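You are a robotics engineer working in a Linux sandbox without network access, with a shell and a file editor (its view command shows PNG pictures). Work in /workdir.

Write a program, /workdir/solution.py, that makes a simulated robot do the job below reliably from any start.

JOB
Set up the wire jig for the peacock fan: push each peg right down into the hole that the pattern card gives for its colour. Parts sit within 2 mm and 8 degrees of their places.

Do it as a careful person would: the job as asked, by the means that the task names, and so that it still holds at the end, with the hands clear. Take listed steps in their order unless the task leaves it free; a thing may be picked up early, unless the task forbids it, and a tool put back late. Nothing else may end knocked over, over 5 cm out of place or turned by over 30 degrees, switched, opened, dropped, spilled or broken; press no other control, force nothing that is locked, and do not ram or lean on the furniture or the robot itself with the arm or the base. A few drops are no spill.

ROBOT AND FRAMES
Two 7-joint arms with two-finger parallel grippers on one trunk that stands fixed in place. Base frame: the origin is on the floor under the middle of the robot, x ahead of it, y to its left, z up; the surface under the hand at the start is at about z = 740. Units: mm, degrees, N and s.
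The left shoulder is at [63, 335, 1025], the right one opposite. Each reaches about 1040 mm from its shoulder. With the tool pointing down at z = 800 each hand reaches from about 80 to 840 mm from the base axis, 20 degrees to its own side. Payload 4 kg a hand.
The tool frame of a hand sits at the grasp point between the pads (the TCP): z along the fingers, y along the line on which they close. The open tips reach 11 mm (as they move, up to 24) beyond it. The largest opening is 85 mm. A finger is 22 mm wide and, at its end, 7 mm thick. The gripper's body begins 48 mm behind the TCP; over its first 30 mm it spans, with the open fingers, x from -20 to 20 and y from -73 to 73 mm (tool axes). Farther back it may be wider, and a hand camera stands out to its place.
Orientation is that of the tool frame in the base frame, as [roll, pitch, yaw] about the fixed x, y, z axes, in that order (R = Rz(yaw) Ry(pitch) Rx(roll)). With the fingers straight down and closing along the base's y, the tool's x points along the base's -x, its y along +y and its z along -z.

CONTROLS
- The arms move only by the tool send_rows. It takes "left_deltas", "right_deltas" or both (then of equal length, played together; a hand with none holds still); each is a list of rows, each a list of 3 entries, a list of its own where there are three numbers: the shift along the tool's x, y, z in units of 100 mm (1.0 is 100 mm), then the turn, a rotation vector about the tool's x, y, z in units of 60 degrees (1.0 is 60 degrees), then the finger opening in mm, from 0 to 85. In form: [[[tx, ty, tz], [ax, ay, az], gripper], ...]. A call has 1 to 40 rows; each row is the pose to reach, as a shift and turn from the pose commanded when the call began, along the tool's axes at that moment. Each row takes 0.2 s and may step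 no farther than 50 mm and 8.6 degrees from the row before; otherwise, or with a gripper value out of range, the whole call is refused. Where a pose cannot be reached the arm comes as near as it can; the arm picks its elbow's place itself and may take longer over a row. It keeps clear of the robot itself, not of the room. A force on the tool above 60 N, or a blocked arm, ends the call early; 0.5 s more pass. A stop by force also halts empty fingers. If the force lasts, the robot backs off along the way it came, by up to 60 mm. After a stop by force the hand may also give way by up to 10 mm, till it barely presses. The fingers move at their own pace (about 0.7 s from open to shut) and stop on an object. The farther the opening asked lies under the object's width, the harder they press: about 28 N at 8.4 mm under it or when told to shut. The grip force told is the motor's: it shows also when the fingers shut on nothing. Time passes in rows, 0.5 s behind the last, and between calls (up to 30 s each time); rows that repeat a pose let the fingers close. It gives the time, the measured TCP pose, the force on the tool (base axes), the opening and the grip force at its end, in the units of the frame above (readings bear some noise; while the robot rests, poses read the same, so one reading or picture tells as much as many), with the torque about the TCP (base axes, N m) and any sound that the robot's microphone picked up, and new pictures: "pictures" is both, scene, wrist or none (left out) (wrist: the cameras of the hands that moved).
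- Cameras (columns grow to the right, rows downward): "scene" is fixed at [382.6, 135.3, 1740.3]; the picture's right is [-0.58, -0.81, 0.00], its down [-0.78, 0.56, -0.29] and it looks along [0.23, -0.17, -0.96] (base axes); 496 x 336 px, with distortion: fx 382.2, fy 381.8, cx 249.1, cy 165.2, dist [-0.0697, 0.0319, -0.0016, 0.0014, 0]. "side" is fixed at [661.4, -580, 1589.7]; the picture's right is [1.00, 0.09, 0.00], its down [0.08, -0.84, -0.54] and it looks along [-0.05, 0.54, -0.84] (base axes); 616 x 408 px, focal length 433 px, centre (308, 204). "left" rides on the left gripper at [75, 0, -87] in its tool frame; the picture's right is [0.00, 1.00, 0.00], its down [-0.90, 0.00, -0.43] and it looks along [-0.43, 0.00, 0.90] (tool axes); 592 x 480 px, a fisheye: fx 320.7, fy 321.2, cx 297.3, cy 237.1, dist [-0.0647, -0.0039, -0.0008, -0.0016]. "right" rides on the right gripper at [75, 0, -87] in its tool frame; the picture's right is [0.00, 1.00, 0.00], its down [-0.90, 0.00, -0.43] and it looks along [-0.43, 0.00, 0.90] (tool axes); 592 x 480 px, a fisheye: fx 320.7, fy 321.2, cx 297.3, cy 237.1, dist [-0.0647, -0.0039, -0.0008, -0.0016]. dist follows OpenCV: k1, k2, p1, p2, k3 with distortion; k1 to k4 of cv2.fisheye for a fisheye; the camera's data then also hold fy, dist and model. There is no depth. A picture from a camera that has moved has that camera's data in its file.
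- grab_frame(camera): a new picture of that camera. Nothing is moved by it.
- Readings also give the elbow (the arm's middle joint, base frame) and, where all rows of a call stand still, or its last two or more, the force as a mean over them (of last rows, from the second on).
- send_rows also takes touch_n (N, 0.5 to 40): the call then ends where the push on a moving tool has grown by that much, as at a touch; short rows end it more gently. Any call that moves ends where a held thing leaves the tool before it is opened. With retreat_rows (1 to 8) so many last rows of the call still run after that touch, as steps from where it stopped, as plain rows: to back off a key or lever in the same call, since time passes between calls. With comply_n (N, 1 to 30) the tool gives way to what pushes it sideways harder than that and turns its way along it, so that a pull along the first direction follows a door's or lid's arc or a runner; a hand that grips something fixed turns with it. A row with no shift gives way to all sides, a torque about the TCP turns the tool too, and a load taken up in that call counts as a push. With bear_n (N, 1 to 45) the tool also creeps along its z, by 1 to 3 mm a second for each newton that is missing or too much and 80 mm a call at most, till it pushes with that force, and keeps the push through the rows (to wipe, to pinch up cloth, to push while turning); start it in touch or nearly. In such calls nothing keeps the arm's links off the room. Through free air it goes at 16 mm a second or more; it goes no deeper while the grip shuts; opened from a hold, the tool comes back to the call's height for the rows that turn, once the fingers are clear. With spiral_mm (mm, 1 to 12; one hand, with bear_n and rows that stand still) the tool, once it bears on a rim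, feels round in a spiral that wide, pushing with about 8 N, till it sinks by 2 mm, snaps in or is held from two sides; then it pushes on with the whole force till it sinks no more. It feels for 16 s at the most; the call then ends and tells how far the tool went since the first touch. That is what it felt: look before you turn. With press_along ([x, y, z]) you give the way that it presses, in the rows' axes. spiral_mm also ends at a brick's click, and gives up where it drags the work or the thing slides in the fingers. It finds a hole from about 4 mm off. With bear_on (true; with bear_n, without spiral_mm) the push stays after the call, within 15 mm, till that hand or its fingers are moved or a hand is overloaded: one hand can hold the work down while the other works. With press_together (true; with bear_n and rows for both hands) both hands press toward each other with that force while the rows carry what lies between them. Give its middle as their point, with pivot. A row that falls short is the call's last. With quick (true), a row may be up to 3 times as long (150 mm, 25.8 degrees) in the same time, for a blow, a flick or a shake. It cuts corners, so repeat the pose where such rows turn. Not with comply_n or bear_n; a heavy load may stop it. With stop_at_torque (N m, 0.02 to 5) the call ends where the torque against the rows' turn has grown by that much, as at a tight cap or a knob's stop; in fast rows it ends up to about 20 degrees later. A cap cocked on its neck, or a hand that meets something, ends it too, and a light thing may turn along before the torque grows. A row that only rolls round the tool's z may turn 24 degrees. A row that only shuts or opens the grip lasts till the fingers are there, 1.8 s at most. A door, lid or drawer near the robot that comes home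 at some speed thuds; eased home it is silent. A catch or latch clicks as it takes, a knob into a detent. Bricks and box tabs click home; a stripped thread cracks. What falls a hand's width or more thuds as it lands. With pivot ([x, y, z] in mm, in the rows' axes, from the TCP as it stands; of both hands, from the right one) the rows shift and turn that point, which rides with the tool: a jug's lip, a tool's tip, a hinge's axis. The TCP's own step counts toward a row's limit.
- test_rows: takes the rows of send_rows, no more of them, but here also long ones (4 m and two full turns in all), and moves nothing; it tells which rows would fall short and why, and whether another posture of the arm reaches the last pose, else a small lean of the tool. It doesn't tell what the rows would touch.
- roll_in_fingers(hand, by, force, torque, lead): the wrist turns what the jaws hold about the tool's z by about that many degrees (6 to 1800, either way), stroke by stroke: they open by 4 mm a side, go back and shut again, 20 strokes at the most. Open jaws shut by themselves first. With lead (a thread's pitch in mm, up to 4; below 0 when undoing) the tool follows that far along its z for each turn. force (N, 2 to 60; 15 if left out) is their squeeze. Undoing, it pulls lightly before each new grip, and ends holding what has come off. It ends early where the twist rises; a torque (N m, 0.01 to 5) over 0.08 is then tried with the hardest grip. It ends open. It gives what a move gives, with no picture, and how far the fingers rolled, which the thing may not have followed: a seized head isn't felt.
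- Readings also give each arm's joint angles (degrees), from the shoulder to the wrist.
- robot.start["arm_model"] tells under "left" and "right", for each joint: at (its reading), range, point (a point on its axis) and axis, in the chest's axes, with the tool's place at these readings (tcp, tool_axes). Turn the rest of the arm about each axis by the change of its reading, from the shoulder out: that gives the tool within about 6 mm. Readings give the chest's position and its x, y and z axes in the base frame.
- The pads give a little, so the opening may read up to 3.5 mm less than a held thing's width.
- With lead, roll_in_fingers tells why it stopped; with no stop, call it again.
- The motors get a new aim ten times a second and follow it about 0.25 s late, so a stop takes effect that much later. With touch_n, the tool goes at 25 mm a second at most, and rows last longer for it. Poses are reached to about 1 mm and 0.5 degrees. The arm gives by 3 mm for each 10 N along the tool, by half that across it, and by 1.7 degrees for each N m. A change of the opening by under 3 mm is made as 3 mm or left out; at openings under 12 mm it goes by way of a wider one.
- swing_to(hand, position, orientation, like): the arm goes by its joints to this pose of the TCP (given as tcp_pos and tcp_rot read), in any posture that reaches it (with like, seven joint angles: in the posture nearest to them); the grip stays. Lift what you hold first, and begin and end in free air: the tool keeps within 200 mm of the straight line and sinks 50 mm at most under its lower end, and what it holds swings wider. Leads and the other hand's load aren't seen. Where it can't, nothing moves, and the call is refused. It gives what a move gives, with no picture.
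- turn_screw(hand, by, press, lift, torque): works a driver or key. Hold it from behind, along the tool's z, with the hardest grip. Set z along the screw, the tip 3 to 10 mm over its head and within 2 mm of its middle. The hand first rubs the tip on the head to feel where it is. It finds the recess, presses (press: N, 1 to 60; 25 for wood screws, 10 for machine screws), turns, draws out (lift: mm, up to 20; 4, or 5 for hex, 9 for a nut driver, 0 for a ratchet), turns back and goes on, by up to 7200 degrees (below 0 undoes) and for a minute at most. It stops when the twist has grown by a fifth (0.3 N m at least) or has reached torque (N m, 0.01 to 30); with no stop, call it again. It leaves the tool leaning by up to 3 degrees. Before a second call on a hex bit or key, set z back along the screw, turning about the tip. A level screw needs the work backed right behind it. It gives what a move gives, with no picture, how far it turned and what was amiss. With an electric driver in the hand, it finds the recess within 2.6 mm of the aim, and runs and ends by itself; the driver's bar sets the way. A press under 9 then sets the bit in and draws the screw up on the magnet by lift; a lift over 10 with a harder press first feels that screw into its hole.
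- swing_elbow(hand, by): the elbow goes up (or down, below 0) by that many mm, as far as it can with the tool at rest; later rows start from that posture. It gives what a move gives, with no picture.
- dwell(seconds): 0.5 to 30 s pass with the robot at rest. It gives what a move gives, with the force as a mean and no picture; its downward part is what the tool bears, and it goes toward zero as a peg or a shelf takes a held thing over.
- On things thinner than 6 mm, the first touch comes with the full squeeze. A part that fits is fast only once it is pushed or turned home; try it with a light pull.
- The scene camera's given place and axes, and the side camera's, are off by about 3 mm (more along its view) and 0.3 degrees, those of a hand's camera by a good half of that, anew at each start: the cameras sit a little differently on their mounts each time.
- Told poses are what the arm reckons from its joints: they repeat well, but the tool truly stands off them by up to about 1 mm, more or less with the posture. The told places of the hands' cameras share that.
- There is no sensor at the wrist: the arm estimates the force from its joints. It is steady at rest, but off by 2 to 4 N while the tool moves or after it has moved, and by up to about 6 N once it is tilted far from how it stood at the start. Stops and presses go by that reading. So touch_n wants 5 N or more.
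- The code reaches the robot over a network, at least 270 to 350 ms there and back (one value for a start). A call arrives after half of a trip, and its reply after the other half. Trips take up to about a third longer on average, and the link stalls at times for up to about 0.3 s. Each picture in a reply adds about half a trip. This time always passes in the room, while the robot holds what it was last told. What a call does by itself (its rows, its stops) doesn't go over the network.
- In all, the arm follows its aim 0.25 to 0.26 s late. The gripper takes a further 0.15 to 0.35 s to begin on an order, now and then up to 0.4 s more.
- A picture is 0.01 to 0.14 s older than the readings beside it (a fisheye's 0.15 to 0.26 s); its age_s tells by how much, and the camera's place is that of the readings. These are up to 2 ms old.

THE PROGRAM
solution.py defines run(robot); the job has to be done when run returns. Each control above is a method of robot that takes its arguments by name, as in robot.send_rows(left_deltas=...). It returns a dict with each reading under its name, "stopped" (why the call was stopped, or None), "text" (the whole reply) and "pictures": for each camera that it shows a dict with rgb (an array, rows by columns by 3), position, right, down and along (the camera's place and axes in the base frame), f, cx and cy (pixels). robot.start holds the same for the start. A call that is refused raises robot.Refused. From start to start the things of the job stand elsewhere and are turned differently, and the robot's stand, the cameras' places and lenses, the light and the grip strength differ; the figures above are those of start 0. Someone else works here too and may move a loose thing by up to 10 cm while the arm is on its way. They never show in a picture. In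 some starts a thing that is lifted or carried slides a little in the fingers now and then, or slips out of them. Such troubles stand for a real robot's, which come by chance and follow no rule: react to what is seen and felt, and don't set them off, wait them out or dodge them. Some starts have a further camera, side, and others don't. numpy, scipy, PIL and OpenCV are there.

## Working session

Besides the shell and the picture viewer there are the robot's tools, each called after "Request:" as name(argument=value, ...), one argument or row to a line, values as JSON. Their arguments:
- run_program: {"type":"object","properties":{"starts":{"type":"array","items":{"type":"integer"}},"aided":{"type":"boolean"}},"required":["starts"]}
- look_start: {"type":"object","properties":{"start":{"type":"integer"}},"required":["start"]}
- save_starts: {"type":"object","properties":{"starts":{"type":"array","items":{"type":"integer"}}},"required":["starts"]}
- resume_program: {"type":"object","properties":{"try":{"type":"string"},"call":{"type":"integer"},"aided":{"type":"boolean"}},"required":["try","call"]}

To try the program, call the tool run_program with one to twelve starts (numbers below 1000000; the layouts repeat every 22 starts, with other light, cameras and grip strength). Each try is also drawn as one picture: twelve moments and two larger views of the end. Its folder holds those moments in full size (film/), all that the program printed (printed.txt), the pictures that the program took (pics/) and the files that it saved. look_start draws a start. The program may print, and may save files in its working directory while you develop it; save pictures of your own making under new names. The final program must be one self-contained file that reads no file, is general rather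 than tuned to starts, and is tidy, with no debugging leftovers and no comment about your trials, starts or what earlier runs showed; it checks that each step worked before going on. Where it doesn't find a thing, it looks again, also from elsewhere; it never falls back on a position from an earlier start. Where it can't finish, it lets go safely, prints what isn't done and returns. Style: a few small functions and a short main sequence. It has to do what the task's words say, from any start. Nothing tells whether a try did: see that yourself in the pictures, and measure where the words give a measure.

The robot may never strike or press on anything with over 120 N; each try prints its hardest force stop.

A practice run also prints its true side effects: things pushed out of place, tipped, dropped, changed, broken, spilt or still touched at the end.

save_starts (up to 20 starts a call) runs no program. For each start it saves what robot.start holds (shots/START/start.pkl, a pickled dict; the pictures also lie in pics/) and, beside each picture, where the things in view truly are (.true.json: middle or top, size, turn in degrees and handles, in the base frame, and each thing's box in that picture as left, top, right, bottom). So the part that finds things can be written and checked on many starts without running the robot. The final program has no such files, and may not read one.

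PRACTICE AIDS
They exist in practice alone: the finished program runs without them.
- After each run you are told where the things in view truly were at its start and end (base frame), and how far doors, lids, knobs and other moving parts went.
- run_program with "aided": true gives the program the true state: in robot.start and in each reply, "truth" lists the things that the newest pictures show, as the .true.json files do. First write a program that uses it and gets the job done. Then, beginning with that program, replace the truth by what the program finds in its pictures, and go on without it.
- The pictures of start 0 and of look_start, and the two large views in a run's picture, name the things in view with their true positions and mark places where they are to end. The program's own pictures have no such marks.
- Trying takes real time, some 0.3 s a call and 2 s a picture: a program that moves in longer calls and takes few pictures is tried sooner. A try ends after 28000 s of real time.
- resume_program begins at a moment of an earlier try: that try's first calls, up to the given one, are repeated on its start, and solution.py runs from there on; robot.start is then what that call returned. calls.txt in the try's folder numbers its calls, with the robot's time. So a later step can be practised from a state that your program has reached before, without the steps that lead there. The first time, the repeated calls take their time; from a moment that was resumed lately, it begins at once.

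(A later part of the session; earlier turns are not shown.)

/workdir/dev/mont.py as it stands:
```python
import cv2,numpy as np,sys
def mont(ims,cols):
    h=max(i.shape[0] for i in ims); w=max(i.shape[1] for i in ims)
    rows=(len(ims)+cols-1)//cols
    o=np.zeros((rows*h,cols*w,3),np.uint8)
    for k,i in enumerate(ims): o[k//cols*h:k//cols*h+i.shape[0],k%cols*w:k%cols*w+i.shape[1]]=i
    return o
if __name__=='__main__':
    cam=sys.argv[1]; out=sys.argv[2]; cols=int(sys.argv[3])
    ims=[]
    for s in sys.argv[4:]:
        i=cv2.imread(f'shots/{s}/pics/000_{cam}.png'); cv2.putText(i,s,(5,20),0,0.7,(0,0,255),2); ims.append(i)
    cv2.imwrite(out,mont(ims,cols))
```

View /workdir/tmp/a.png

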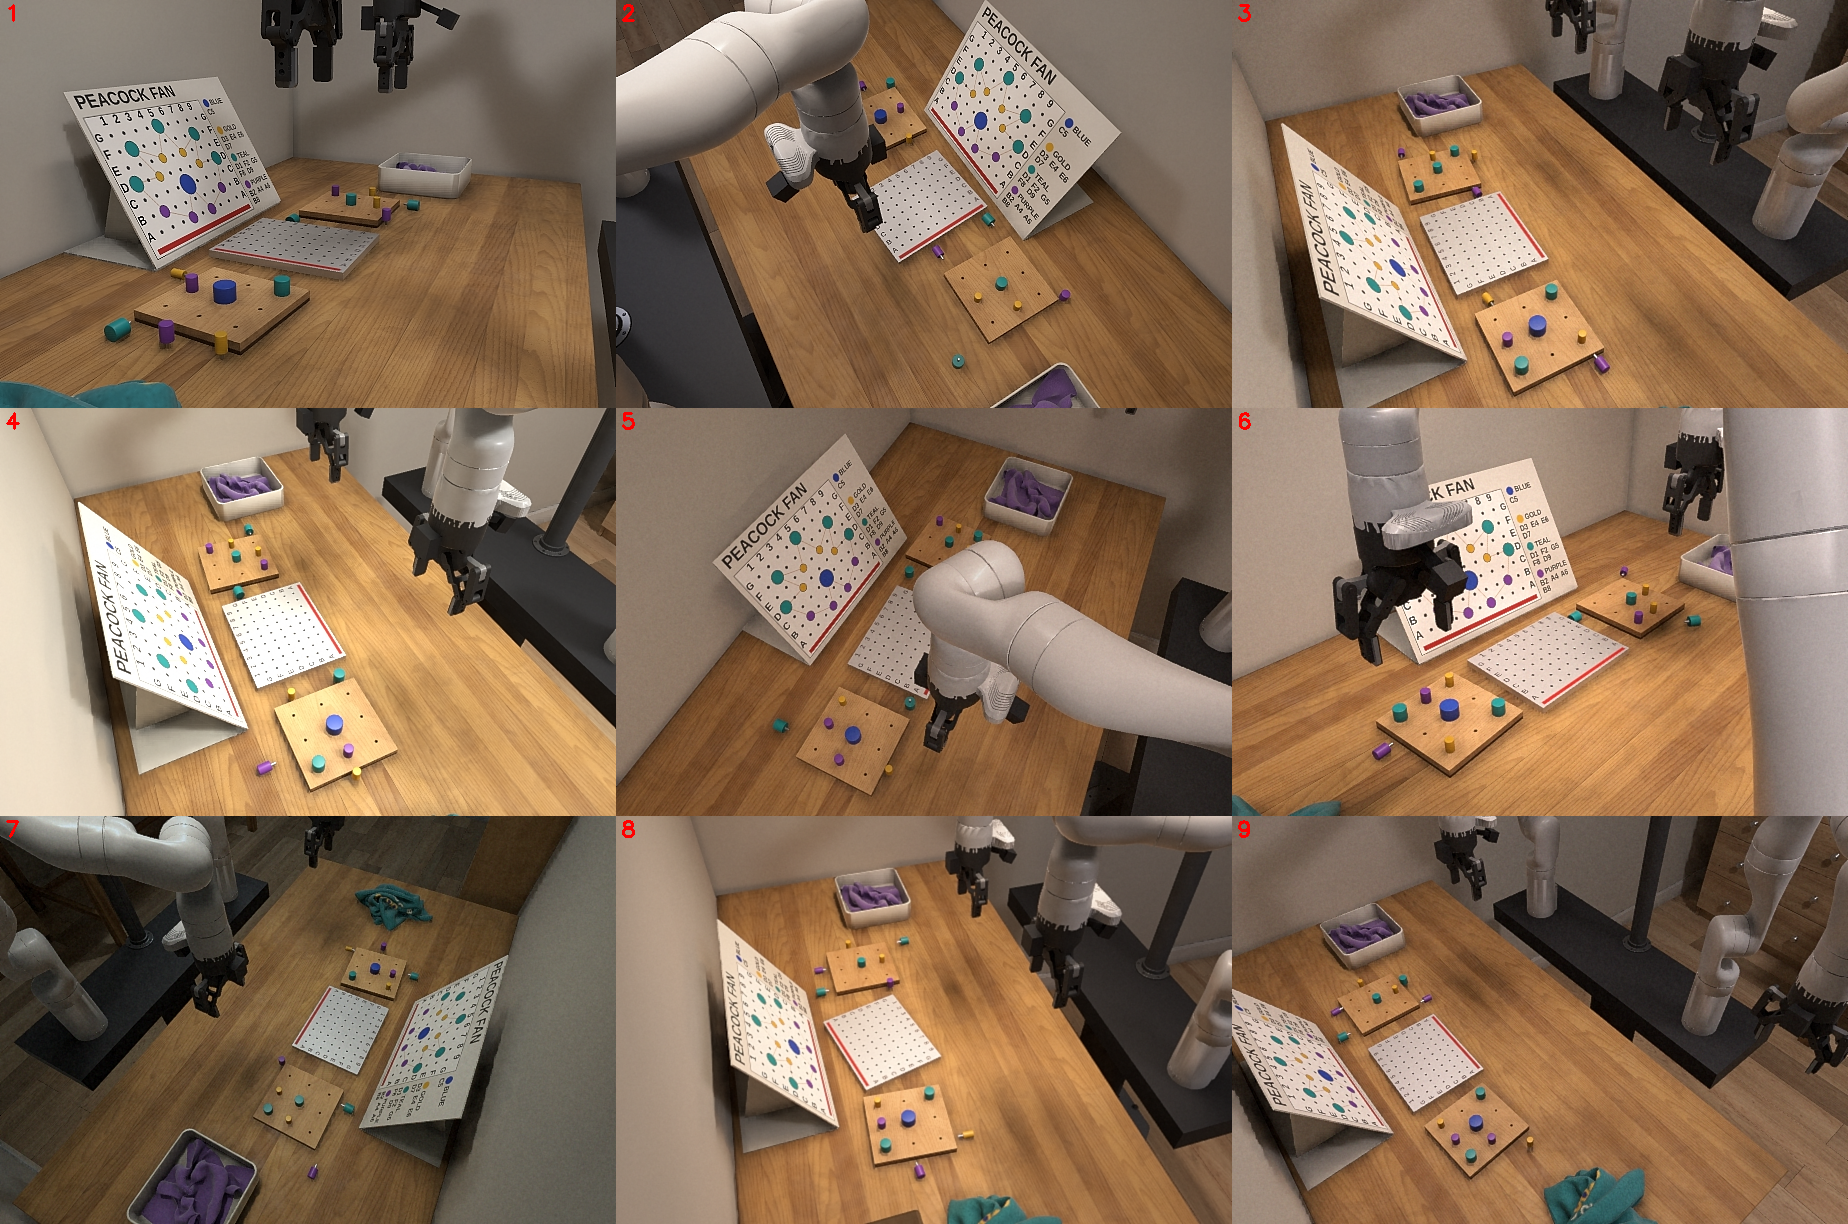

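View /workdir/tmp/b.png

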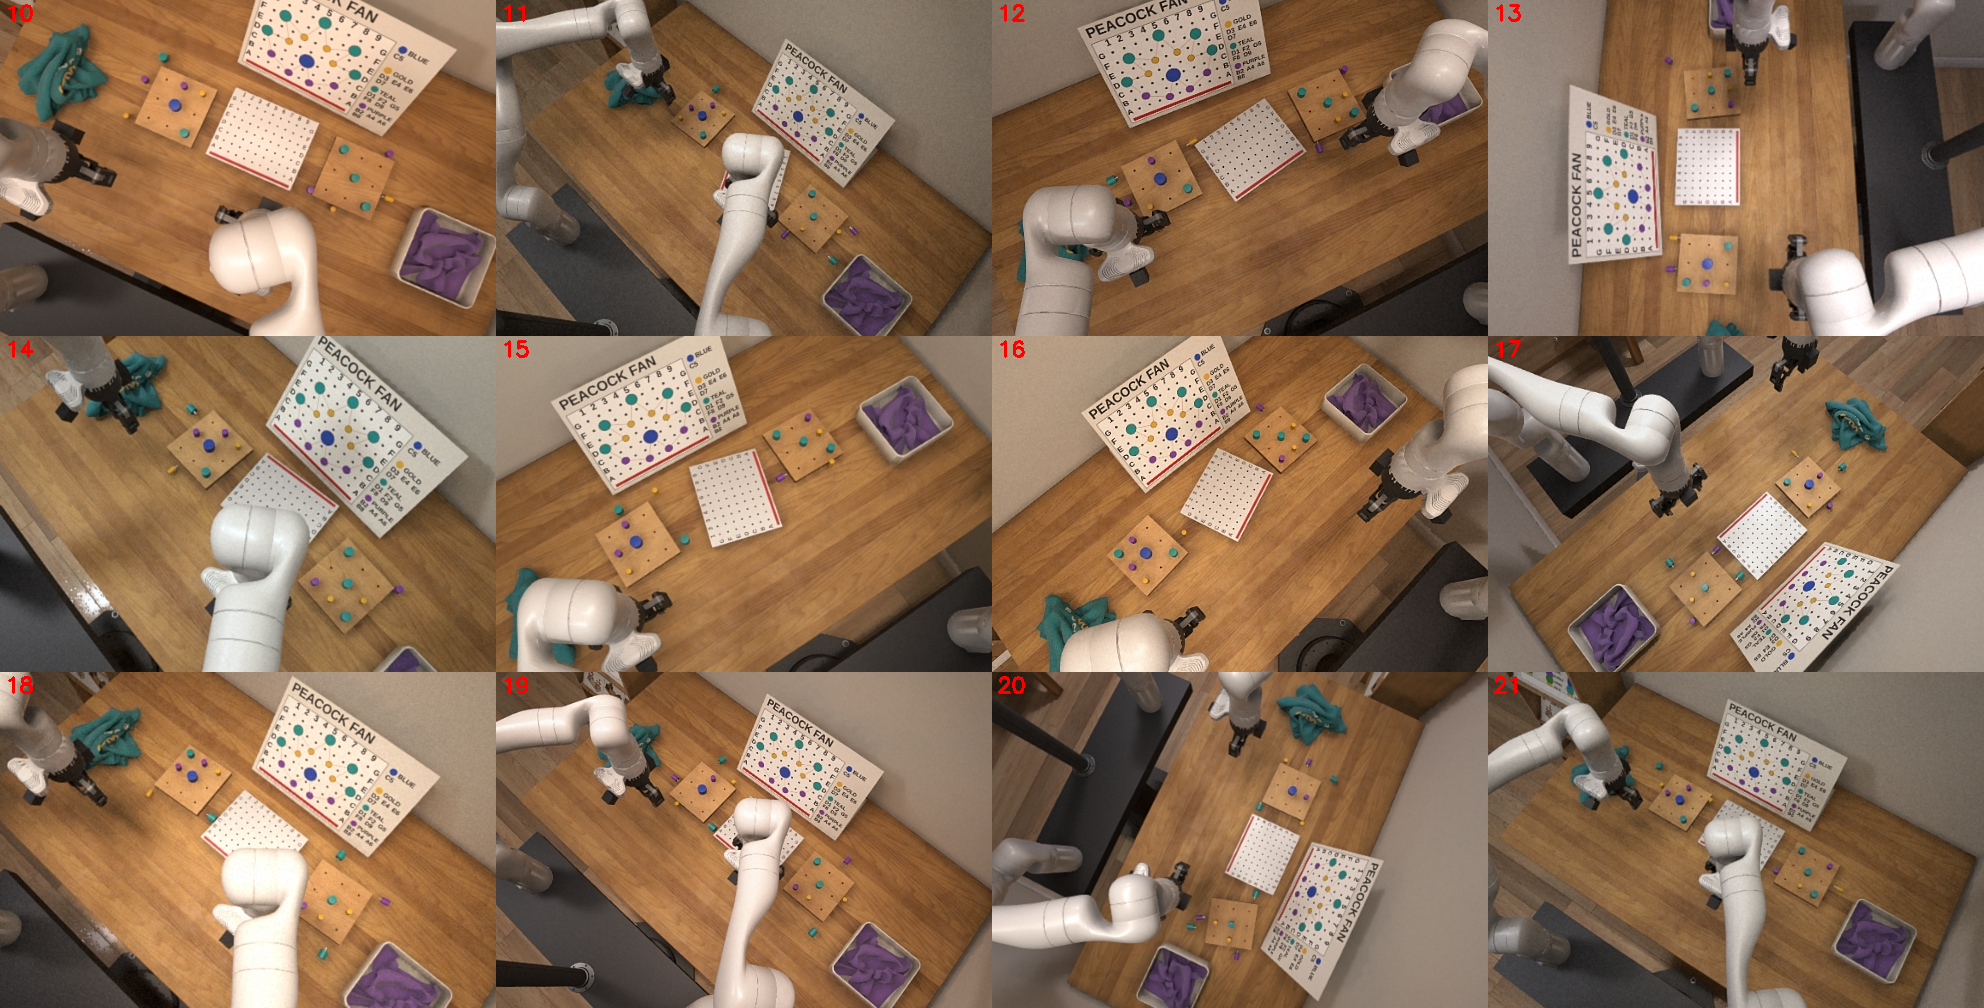

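```bash
cd /workdir; cat > dev/zoom.py <<'E'
import cv2,sys
f,x0,y0,x1,y1,k,out=sys.argv[1],*map(int,sys.argv[2:7]),sys.argv[7]
i=cv2.imread(f)[y0:y1,x0:x1]
cv2.imwrite(out,cv2.resize(i,None,fx=k,fy=k,interpolation=cv2.INTER_CUBIC))
E
python3 dev/zoom.py shots/1/pics/000_side.png 60 70 440 370 4 tmp/a.png; python3 dev/mont.py left tmp/b.png 3 1 2 4 5 7 20; python3 - <<'E'
import json,glob
for s in (1,2,25):
    things={}
    for f in glob.glob(f'/workdir/shots/{s}/pics/*.true.json'):
        for t in json.load(open(f))['things']:
            if t['name']!='jig peg': t.pop('box'); things[(t['name'],tuple(t['centre']))]=t
    for t in things.values(): print(s,t)
E
```

```text
1 {'name': 'wire jig', 'centre': [643.0, -73.0, 747.0], 'size': [232.0, 188.0, 14.0], 'yaw': -179.0, 'tilt': 0, 'foot_top_z': [740.0, 754.0]}
1 {'name': 'peg block', 'centre': [633.0, 170.0, 748.0], 'size': [160.0, 164.0, 16.0], 'yaw': -95.0, 'tilt': 0, 'foot_top_z': [740.0, 756.0]}
2 {'name': 'wire jig', 'centre': [596.0, -65.0, 747.0], 'size': [232.0, 188.0, 14.0], 'yaw': 4.0, 'tilt': 0, 'foot_top_z': [740.0, 754.0]}
2 {'name': 'peg block', 'centre': [635.0, 185.0, 748.0], 'size': [160.0, 164.0, 16.0], 'yaw': -90.0, 'tilt': 0, 'foot_top_z': [740.0, 756.0]}
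25 {'name': 'wire jig', 'centre': [635.0, 85.0, 747.0], 'size': [232.0, 188.0, 14.0], 'yaw': -90.0, 'tilt': 0, 'foot_top_z': [740.0, 754.0]}
25 {'name': 'small basket', 'centre': [543.0, -440.0, 770.0], 'size': [200.0, 190.0, 60.0], 'yaw': -90.0, 'tilt': 0, 'foot_top_z': [740.0, 800.0]}
```

View /workdir/tmp/a.png

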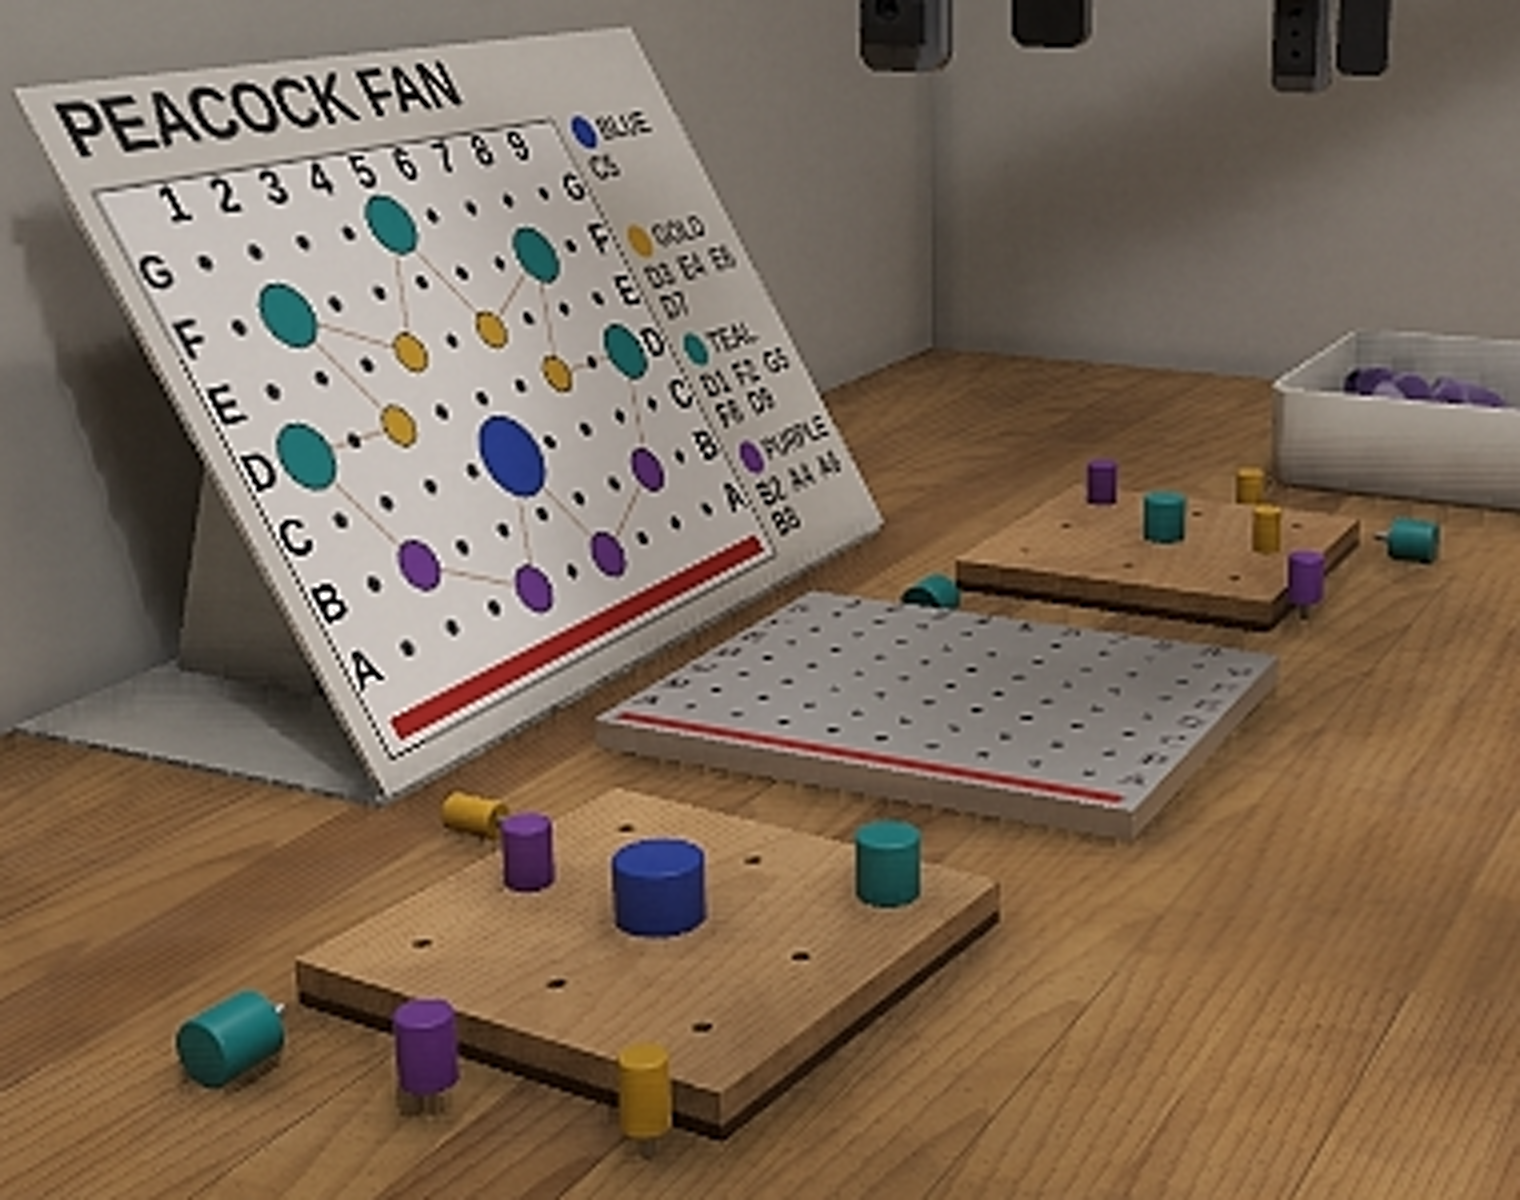

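View /workdir/tmp/b.png

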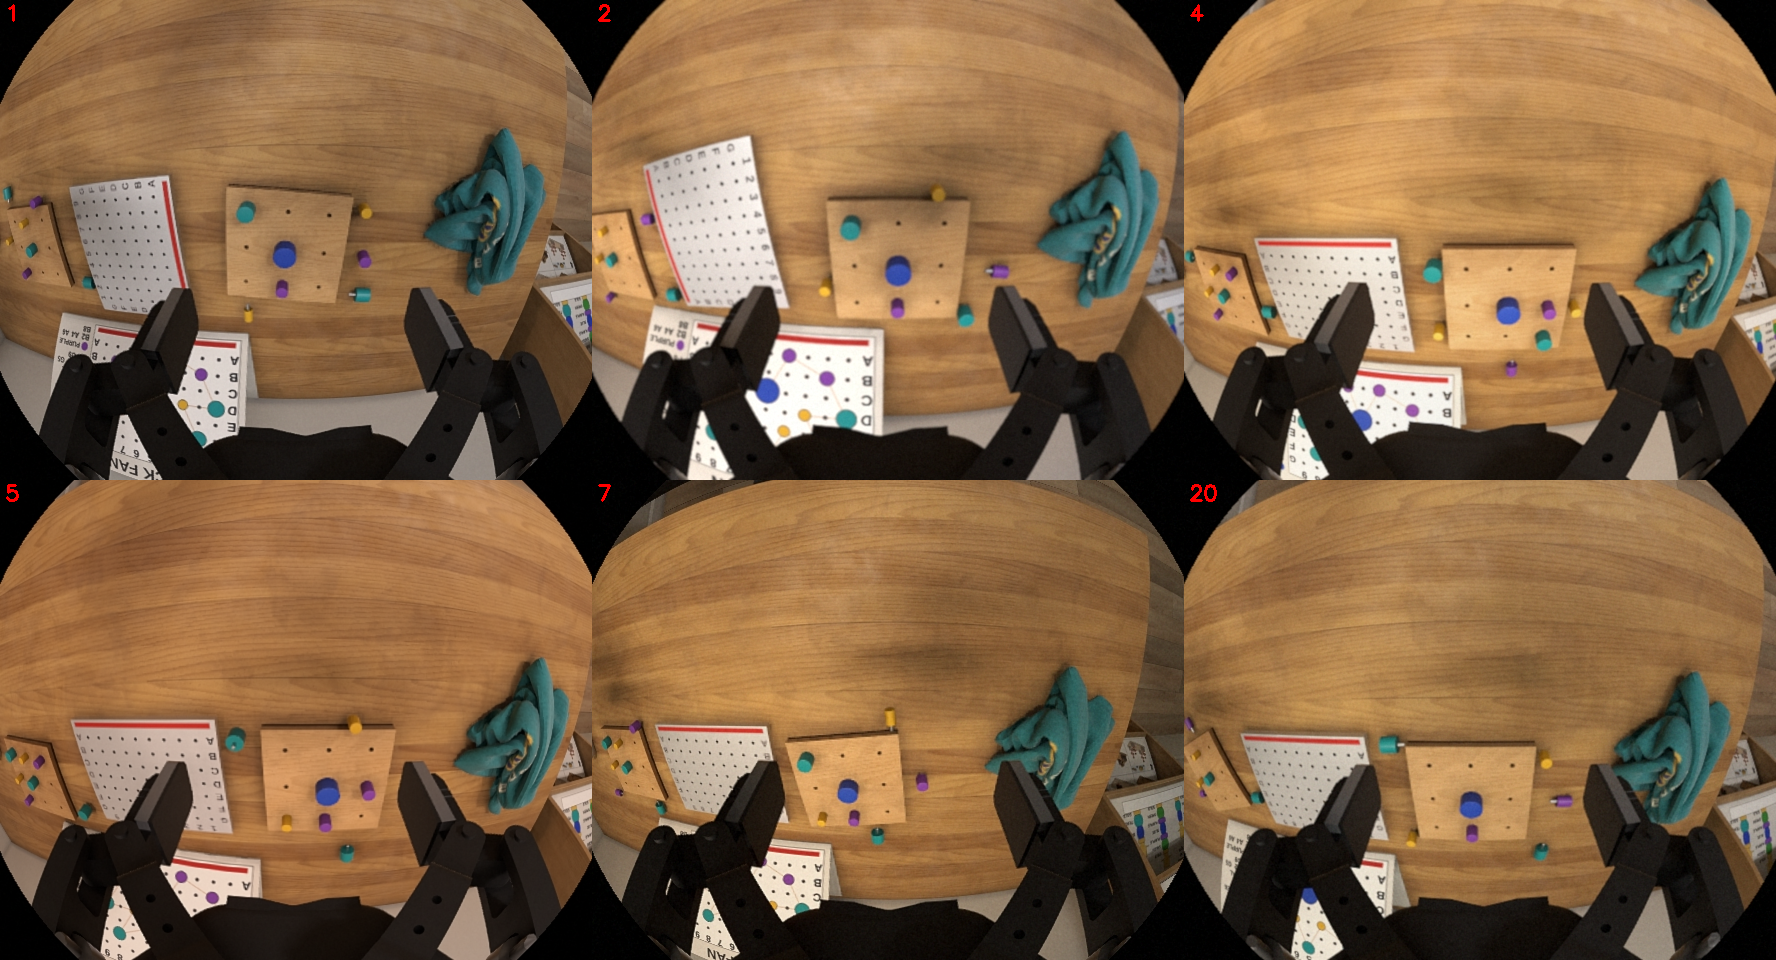

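Request:
look_start(
  start=2,
)

```text
time: 0.0
left_tcp_pos: [515.3, 172.3, 999.6]
left_tcp_rot: [180.0, 0.0, 180.0]
left_ft_force: [0.0, 0.0, 0.0]
left_torque: [0.0, 0.0, 0.0]
left_grip_width: 85.3
left_gripper_force: 0.1
left_joint angles: [-5.3, 31.2, -40.3, 80.9, 20.3, 75.3, 143.9]
left_elbow: [272.8, 356.9, 1387.1]
right_tcp_pos: [423.8, -178.8, 1061.4]
right_tcp_rot: [179.9, 0.0, 180.0]
right_ft_force: [0.0, 0.0, 0.0]
right_torque: [0.0, 0.0, 0.0]
right_grip_width: 85.3
right_gripper_force: 0.0
right_joint angles: [-12.2, 17.0, -46.1, 89.1, 12.4, 79.1, 144.9]
right_elbow: [175.1, -361.8, 1428.9]
chest position: [0.0, 0.1, 1024.9]
chest axes: [[1.0, 0.0004, 0.0], [-0.0004, 1.0, 0.0], [0.0, 0.0, 1.0]]
pictures: runs/003_start2/pics/000_scene.png, runs/003_start2/pics/000_right.png, runs/003_start2/pics/000_left.png, runs/003_start2/pics/000_side.png
```

View /workdir/runs/003_start2/pics/000_left.png

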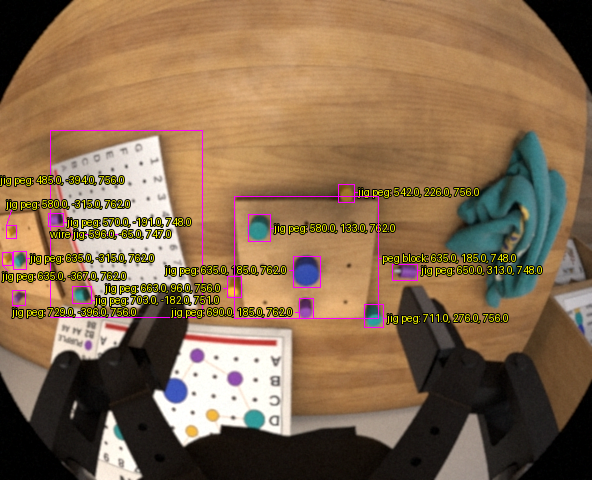

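```bash
cd /workdir; ls -R runs; python3 - <<'E'
import pickle,numpy as np
for s in range(40):
    d=pickle.load(open(f'shots/{s}/start.pkl','rb'))
    o=[]
    for c in ('left','right'):
        p=d['pictures'][c]
        from scipy.spatial.transform import Rotation as Ro
        R=Ro.from_euler('xyz',d[c+'_tcp_rot'],degrees=True).as_matrix()
        o.append((p['rgb'].shape[:2],p['f'],p['fy'],p['cx'],p['cy'],list(map(float,p['dist'])),np.round(R.T@(p['position']-d[c+'_tcp_pos']),1).tolist(),np.round(R.T@p['along'],3).tolist()))
    print(s,o[0],o[1][1:5],o[1][6:], d['left_tcp_rot'],d['right_tcp_rot'])
E
```

```text
runs:
003_start2

runs/003_start2:
pics

runs/003_start2/pics:
000_left.json
000_left.png
000_right.json
000_right.png
000_scene.json
000_scene.png
000_side.json
000_side.png
0 ((480, 592), 320.7, 321.2, 297.3, 237.1, [-0.0647, -0.0039, -0.0008, -0.0016], [75.2, -0.4, -88.6], [-0.43, -0.0, 0.903]) (320.7, 321.2, 297.3, 237.1) ([74.0, 1.1, -87.7], [-0.431, 0.001, 0.902]) [179.9, 0.1, -179.9] [180.0, 0.1, 180.0]
1 ((480, 592), 320.7, 321.2, 297.3, 237.1, [-0.0647, -0.0039, -0.0008, -0.0016], [75.3, 0.2, -88.4], [-0.43, -0.0, 0.903]) (320.7, 321.2, 297.3, 237.1) ([73.4, -0.2, -87.6], [-0.43, 0.001, 0.903]) [-180.0, 0.1, 180.0] [-180.0, 0.0, -180.0]
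2 ((480, 592), 320.7, 321.2, 297.3, 237.1, [-0.0647, -0.0039, -0.0008, -0.0016], [75.2, 0.2, -88.3], [-0.43, 0.0, 0.903]) (320.7, 321.2, 297.3, 237.1) ([76.4, 0.1, -87.6], [-0.431, -0.001, 0.903]) [180.0, 0.0, 180.0] [179.9, 0.0, 180.0]
3 ((480, 592), 320.7, 321.2, 297.3, 237.1, [-0.0647, -0.0039, -0.0008, -0.0016], [74.7, -0.1, -88.6], [-0.43, 0.001, 0.903]) (320.7, 321.2, 297.3, 237.1) ([75.0, 1.6, -87.6], [-0.43, 0.001, 0.903]) [-180.0, 0.1, 180.0] [-180.0, 0.0, -180.0]
4 ((480, 592), 320.7, 321.2, 297.3, 237.1, [-0.0647, -0.0039, -0.0008, -0.0016], [75.1, 0.3, -88.0], [-0.432, -0.0, 0.902]) (320.7, 321.2, 297.3, 237.1) ([75.7, -1.1, -87.6], [-0.431, 0.0, 0.902]) [-180.0, 0.0, -179.9] [180.0, 0.0, 180.0]
5 ((480, 592), 320.7, 321.2, 297.3, 237.1, [-0.0647, -0.0039, -0.0008, -0.0016], [74.8, -0.3, -88.3], [-0.43, 0.0, 0.903]) (320.7, 321.2, 297.3, 237.1) ([75.9, 0.9, -87.5], [-0.429, 0.0, 0.903]) [180.0, 0.1, 179.9] [180.0, 0.0, -180.0]
6 ((480, 592), 320.7, 321.2, 297.3, 237.1, [-0.0647, -0.0039, -0.0008, -0.0016], [75.1, 0.1, -88.3], [-0.429, 0.001, 0.903]) (320.7, 321.2, 297.3, 237.1) ([75.3, -1.2, -87.4], [-0.429, 0.001, 0.903]) [179.9, 0.1, -179.9] [-179.9, 0.2, 179.9]
7 ((480, 592), 320.7, 321.2, 297.3, 237.1, [-0.0647, -0.0039, -0.0008, -0.0016], [74.7, -0.4, -88.3], [-0.431, 0.001, 0.902]) (320.7, 321.2, 297.3, 237.1) ([74.5, 1.3, -87.6], [-0.43, 0.001, 0.903]) [-180.0, 0.1, 179.9] [180.0, 0.0, -179.9]
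8 ((480, 592), 320.7, 321.2, 297.3, 237.1, [-0.0647, -0.0039, -0.0008, -0.0016], [75.0, 0.3, -88.1], [-0.43, -0.0, 0.903]) (320.7, 321.2, 297.3, 237.1) ([76.7, 0.2, -87.3], [-0.43, 0.001, 0.903]) [180.0, 0.0, -179.8] [180.0, 0.0, 179.9]
9 ((480, 592), 320.7, 321.2, 297.3, 237.1, [-0.0647, -0.0039, -0.0008, -0.0016], [75.0, -0.2, -88.3], [-0.43, -0.001, 0.903]) (320.7, 321.2, 297.3, 237.1) ([73.8, 0.2, -87.5], [-0.43, -0.0, 0.903]) [180.0, 0.0, 179.9] [180.0, 0.0, -180.0]
10 ((480, 592), 320.7, 321.2, 297.3, 237.1, [-0.0647, -0.0039, -0.0008, -0.0016], [75.1, 0.2, -88.5], [-0.43, -0.0, 0.903]) (320.7, 321.2, 297.3, 237.1) ([76.1, -0.6, -87.7], [-0.43, -0.002, 0.903]) [180.0, 0.0, -180.0] [179.9, 0.1, 180.0]
11 ((480, 592), 320.7, 321.2, 297.3, 237.1, [-0.0647, -0.0039, -0.0008, -0.0016], [75.4, -0.2, -88.2], [-0.433, 0.001, 0.902]) (320.7, 321.2, 297.3, 237.1) ([73.8, 0.5, -87.3], [-0.432, -0.0, 0.902]) [-179.9, 0.2, -180.0] [-180.0, 0.0, -180.0]
12 ((480, 592), 320.7, 321.2, 297.3, 237.1, [-0.0647, -0.0039, -0.0008, -0.0016], [74.7, 0.0, -88.1], [-0.43, 0.001, 0.903]) (320.7, 321.2, 297.3, 237.1) ([76.3, 0.1, -87.4], [-0.432, 0.001, 0.902]) [180.0, 0.1, -179.9] [179.9, 0.1, 180.0]
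13 ((480, 592), 320.7, 321.2, 297.3, 237.1, [-0.0647, -0.0039, -0.0008, -0.0016], [74.8, -0.1, -87.9], [-0.431, -0.0, 0.903]) (320.7, 321.2, 297.3, 237.1) ([74.4, 0.8, -87.4], [-0.431, -0.0, 0.902]) [-180.0, 0.1, -180.0] [179.9, 0.0, -179.9]
14 ((480, 592), 320.7, 321.2, 297.3, 237.1, [-0.0647, -0.0039, -0.0008, -0.0016], [74.9, 0.3, -88.1], [-0.43, -0.001, 0.903]) (320.7, 321.2, 297.3, 237.1) ([75.7, 1.0, -87.5], [-0.431, 0.0, 0.902]) [180.0, 0.1, -179.9] [-180.0, 0.0, 180.0]
15 ((480, 592), 320.7, 321.2, 297.3, 237.1, [-0.0647, -0.0039, -0.0008, -0.0016], [74.8, 0.1, -88.0], [-0.43, -0.001, 0.903]) (320.7, 321.2, 297.3, 237.1) ([76.1, -0.4, -87.4], [-0.43, 0.001, 0.903]) [179.9, 0.1, -179.9] [180.0, 0.0, 179.9]
16 ((480, 592), 320.7, 321.2, 297.3, 237.1, [-0.0647, -0.0039, -0.0008, -0.0016], [75.4, -0.1, -88.5], [-0.431, -0.0, 0.902]) (320.7, 321.2, 297.3, 237.1) ([74.0, -0.6, -87.3], [-0.431, -0.001, 0.902]) [180.0, 0.0, -180.0] [179.9, -0.1, 180.0]
17 ((480, 592), 320.7, 321.2, 297.3, 237.1, [-0.0647, -0.0039, -0.0008, -0.0016], [75.2, -0.0, -88.1], [-0.431, -0.0, 0.902]) (320.7, 321.2, 297.3, 237.1) ([76.1, 0.9, -87.4], [-0.43, -0.001, 0.903]) [-179.9, 0.1, -179.9] [179.9, 0.0, -180.0]
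18 ((480, 592), 320.7, 321.2, 297.3, 237.1, [-0.0647, -0.0039, -0.0008, -0.0016], [75.0, -0.2, -88.3], [-0.431, 0.001, 0.902]) (320.7, 321.2, 297.3, 237.1) ([75.3, -1.4, -87.6], [-0.431, 0.001, 0.902]) [-180.0, 0.0, -179.9] [180.0, 0.0, -179.9]
19 ((480, 592), 320.7, 321.2, 297.3, 237.1, [-0.0647, -0.0039, -0.0008, -0.0016], [75.0, 0.3, -88.2], [-0.429, -0.002, 0.903]) (320.7, 321.2, 297.3, 237.1) ([75.7, -1.0, -87.4], [-0.43, -0.002, 0.903]) [180.0, 0.0, -180.0] [-180.0, 0.0, -179.9]
20 ((480, 592), 320.7, 321.2, 297.3, 237.1, [-0.0647, -0.0039, -0.0008, -0.0016], [75.0, -0.2, -88.5], [-0.429, 0.0, 0.903]) (320.7, 321.2, 297.3, 237.1) ([74.2, 0.5, -87.2], [-0.428, 0.001, 0.904]) [-180.0, 0.0, -180.0] [180.0, 0.1, -180.0]
21 ((480, 592), 320.7, 321.2, 297.3, 237.1, [-0.0647, -0.0039, -0.0008, -0.0016], [75.1, -0.4, -87.9], [-0.431, 0.0, 0.902]) (320.7, 321.2, 297.3, 237.1) ([74.6, 1.1, -87.3], [-0.43, 0.001, 0.903]) [-180.0, 0.0, 180.0] [-180.0, 0.1, -180.0]
22 ((480, 592), 320.7, 321.2, 297.3, 237.1, [-0.0647, -0.0039, -0.0008, -0.0016], [75.4, 0.2, -88.0], [-0.428, -0.0, 0.904]) (320.7, 321.2, 297.3, 237.1) ([74.0, -0.9, -87.3], [-0.428, 0.001, 0.904]) [180.0, -0.1, -179.9] [-180.0, 0.1, -180.0]
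23 ((480, 592), 320.7, 321.2, 297.3, 237.1, [-0.0647, -0.0039, -0.0008, -0.0016], [75.3, -0.3, -88.4], [-0.43, -0.001, 0.903]) (320.7, 321.2, 297.3, 237.1) ([73.8, -0.0, -87.4], [-0.43, 0.0, 0.903]) [-179.9, 0.0, 180.0] [179.9, 0.2, -180.0]
24 ((480, 592), 320.7, 321.2, 297.3, 237.1, [-0.0647, -0.0039, -0.0008, -0.0016], [74.7, -0.0, -88.3], [-0.43, -0.0, 0.903]) (320.7, 321.2, 297.3, 237.1) ([76.3, 0.6, -87.2], [-0.43, -0.0, 0.903]) [-180.0, 0.0, 180.0] [-180.0, 0.0, -180.0]
25 ((480, 592), 320.7, 321.2, 297.3, 237.1, [-0.0647, -0.0039, -0.0008, -0.0016], [75.1, 0.3, -87.8], [-0.43, 0.001, 0.903]) (320.7, 321.2, 297.3, 237.1) ([75.9, 0.4, -87.4], [-0.429, 0.0, 0.903]) [-180.0, -0.1, 179.9] [-180.0, 0.0, 180.0]
26 ((480, 592), 320.7, 321.2, 297.3, 237.1, [-0.0647, -0.0039, -0.0008, -0.0016], [75.1, -0.0, -88.4], [-0.43, -0.001, 0.903]) (320.7, 321.2, 297.3, 237.1) ([76.5, -0.3, -87.8], [-0.429, -0.001, 0.903]) [179.9, 0.0, 180.0] [-180.0, 0.0, -179.9]
27 ((480, 592), 320.7, 321.2, 297.3, 237.1, [-0.0647, -0.0039, -0.0008, -0.0016], [75.5, -0.1, -88.2], [-0.43, 0.002, 0.903]) (320.7, 321.2, 297.3, 237.1) ([74.2, -1.1, -87.3], [-0.43, 0.002, 0.903]) [-179.9, 0.1, 179.9] [180.0, 0.1, -180.0]
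28 ((480, 592), 320.7, 321.2, 297.3, 237.1, [-0.0647, -0.0039, -0.0008, -0.0016], [75.0, 0.2, -88.5], [-0.43, 0.0, 0.903]) (320.7, 321.2, 297.3, 237.1) ([76.6, 0.3, -87.6], [-0.431, 0.0, 0.902]) [-180.0, 0.0, 180.0] [-180.0, 0.0, 180.0]
29 ((480, 592), 320.7, 321.2, 297.3, 237.1, [-0.0647, -0.0039, -0.0008, -0.0016], [75.3, -0.3, -88.1], [-0.429, 0.001, 0.903]) (320.7, 321.2, 297.3, 237.1) ([74.0, -0.5, -87.2], [-0.43, 0.001, 0.903]) [-179.9, 0.0, -179.9] [180.0, 0.0, -179.9]
30 ((480, 592), 320.7, 321.2, 297.3, 237.1, [-0.0647, -0.0039, -0.0008, -0.0016], [75.1, -0.1, -88.3], [-0.429, 0.0, 0.903]) (320.7, 321.2, 297.3, 237.1) ([75.0, 1.5, -87.6], [-0.43, 0.001, 0.903]) [180.0, 0.1, 180.0] [180.0, 0.0, 180.0]
31 ((480, 592), 320.7, 321.2, 297.3, 237.1, [-0.0647, -0.0039, -0.0008, -0.0016], [75.1, -0.2, -88.1], [-0.431, 0.001, 0.902]) (320.7, 321.2, 297.3, 237.1) ([75.8, 0.9, -87.3], [-0.43, 0.001, 0.903]) [180.0, 0.0, 180.0] [-180.0, 0.0, 180.0]
32 ((480, 592), 320.7, 321.2, 297.3, 237.1, [-0.0647, -0.0039, -0.0008, -0.0016], [75.3, -0.2, -88.0], [-0.432, -0.001, 0.902]) (320.7, 321.2, 297.3, 237.1) ([73.7, -0.4, -87.5], [-0.431, -0.001, 0.902]) [-180.0, 0.0, -179.9] [179.9, 0.1, -179.9]
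33 ((480, 592), 320.7, 321.2, 297.3, 237.1, [-0.0647, -0.0039, -0.0008, -0.0016], [75.2, -0.2, -88.6], [-0.431, -0.001, 0.903]) (320.7, 321.2, 297.3, 237.1) ([73.8, 0.4, -87.6], [-0.431, -0.0, 0.903]) [180.0, 0.0, 179.9] [179.9, 0.1, 179.9]
34 ((480, 592), 320.7, 321.2, 297.3, 237.1, [-0.0647, -0.0039, -0.0008, -0.0016], [74.8, -0.1, -88.1], [-0.43, -0.001, 0.903]) (320.7, 321.2, 297.3, 237.1) ([74.4, 1.0, -87.5], [-0.43, -0.001, 0.903]) [-180.0, 0.1, -179.8] [179.9, 0.1, -180.0]
35 ((480, 592), 320.7, 321.2, 297.3, 237.1, [-0.0647, -0.0039, -0.0008, -0.0016], [74.9, -0.3, -88.3], [-0.43, 0.001, 0.903]) (320.7, 321.2, 297.3, 237.1) ([73.8, 0.1, -87.6], [-0.43, 0.0, 0.903]) [-180.0, 0.1, 180.0] [-180.0, 0.0, 179.9]
36 ((480, 592), 320.7, 321.2, 297.3, 237.1, [-0.0647, -0.0039, -0.0008, -0.0016], [75.3, -0.6, -88.1], [-0.431, 0.001, 0.902]) (320.7, 321.2, 297.3, 237.1) ([73.8, 0.8, -87.6], [-0.43, 0.001, 0.903]) [-179.9, -0.1, -180.0] [179.9, 0.0, -179.9]
37 ((480, 592), 320.7, 321.2, 297.3, 237.1, [-0.0647, -0.0039, -0.0008, -0.0016], [75.0, -0.1, -88.4], [-0.429, 0.002, 0.903]) (320.7, 321.2, 297.3, 237.1) ([74.1, 0.9, -87.4], [-0.429, 0.001, 0.903]) [-180.0, -0.1, 179.9] [180.0, 0.0, 180.0]
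38 ((480, 592), 320.7, 321.2, 297.3, 237.1, [-0.0647, -0.0039, -0.0008, -0.0016], [75.3, -0.0, -88.6], [-0.431, -0.001, 0.903]) (320.7, 321.2, 297.3, 237.1) ([73.4, -0.5, -87.4], [-0.429, 0.0, 0.903]) [179.9, 0.0, -180.0] [180.0, 0.1, -179.8]
39 ((480, 592), 320.7, 321.2, 297.3, 237.1, [-0.0647, -0.0039, -0.0008, -0.0016], [75.2, 0.4, -88.3], [-0.43, -0.002, 0.903]) (320.7, 321.2, 297.3, 237.1) ([76.4, 0.6, -87.5], [-0.431, -0.001, 0.902]) [-180.0, 0.0, -180.0] [-180.0, 0.0, 180.0]
```

```bash
cd /workdir; cat > dev/x0.py <<'E'
import numpy as np, cv2, pickle, time
from scipy.spatial.transform import Rotation as Rot
def tool(yaw=0,tilt=0):
    return Rot.from_euler('z',yaw,degrees=True).as_matrix()@np.diag([-1.,1,-1])@Rot.from_euler('y',tilt,degrees=True).as_matrix()
class Rob:
    def __init__(s,robot):
        s.r=robot; s.last=robot.start; s.grip={h:robot.start[h+'_grip_width'] for h in('left','right')}; s.n=0; s.log=[]
        for h in s.grip: s.grip[h]=min(85,s.grip[h])
    def pose(s,h):
        return np.array(s.last[h+'_tcp_pos'],float),Rot.from_euler('xyz',s.last[h+'_tcp_rot'],degrees=True).as_matrix()
    def move(s,h,p=None,R=None,grip=None,step=40,hold=0,tag='',**kw):
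        p0,R0=s.pose(h)
        p=p0 if p is None else np.array(p,float); R=R0 if R is None else R
        if grip is not None: s.grip[h]=grip
        d=R0.T@(p-p0); rv=Rot.from_matrix(R0.T@R).as_rotvec(degrees=True)
        n=max(1,int(np.ceil(max(np.linalg.norm(d)/step,np.linalg.norm(rv)/8))))
        n=min(n,40-hold)
        rows=[[list(d*k/n/100),list(rv*k/n/60),s.grip[h]] for k in range(1,n+1)]
        rows+=[rows[-1]]*hold
        t=time.time()
        s.last=s.r.send_rows(**{h+'_deltas':rows},**kw)
        q,Q=s.pose(h)
        print(f"{tag} {h} t={s.last['time']} real={time.time()-t:.1f} aim={np.round(p,1)} err={np.round(q-p,1)} rerr={np.round(Rot.from_matrix(Q@R.T).as_rotvec(degrees=True),1)} F={s.last[h+'_ft_force']} w={s.last[h+'_grip_width']} gf={s.last[h+'_gripper_force']} j={s.last[h+'_joint angles']} stop={s.last['stopped']}")
        return s.last
    def shot(s,c,tag=''):
        t=time.time()
        o=s.r.grab_frame(camera=c)
        if 'left_tcp_pos' in o: s.last=o
        s.log.append((tag,c,o['pictures'][c],{k:v for k,v in s.last.items() if k!='pictures'}))
        print('shot',len(s.log)-1,c,tag,round(time.time()-t,1))
        return o
    def save(s):
        pickle.dump(s.log,open('log.pkl','wb'))
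E
cat dev/x0.py > solution.py; cat >> solution.py <<'E'
def run(robot):
    r=Rob(robot)
    print(robot.start.keys()); print(str(robot.start['truth'])[:1500])
    o=r.move('right',[450,-400,1000],tool(0)); print(o['text'])
    r.move('left',[685,-15,950],tool(0)); o=r.shot('left','jig'); print(o.keys(),o['text'])
    r.move('left',[685,-15,850],tool(0)); r.shot('left','jig')
    r.move('left',[685,-15,850],tool(0),grip=20,hold=4); r.shot('left','jig')
    r.move('left',[685,-15,800],tool(0)); r.shot('left','jig')
    r.move('left',[685,-15,850],tool(0),grip=0,hold=4); r.shot('left','jig')
    r.move('left',[717,250,850],tool(0),grip=44,hold=4); r.shot('left','blue')
    r.move('left',[717,250,786],tool(0),step=20); r.move('left',[717,250,786],tool(0)); r.shot('left','blue')
    r.move('left',grip=15,hold=5); r.shot('left','blue')
    for z in (788,790,792,795,800): r.move('left',[717,250,z],tool(0),hold=2)
    r.move('left',[717,250,850],tool(0)); r.shot('left','held')
    x,y=685-22,-15
    r.move('left',[x,y,850],tool(0)); r.move('left',[x,y,799],tool(0),step=20); r.move('left',[x,y,799],tool(0)); r.shot('left','held')
    for z in (796,794,792,790,788,786,784,783,782,780): 
        o=r.move('left',[x,y,z],tool(0),hold=2)
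    r.shot('left','in')
    o=r.move('left',bear_n=25,spiral_mm=3,hold=10); print(o['text'])
    r.shot('left','in')
    r.move('left',grip=44,hold=4); r.move('left',[x,y,850],tool(0)); r.shot('left','done')
    r.save()
E
```

```text
(no output)
```

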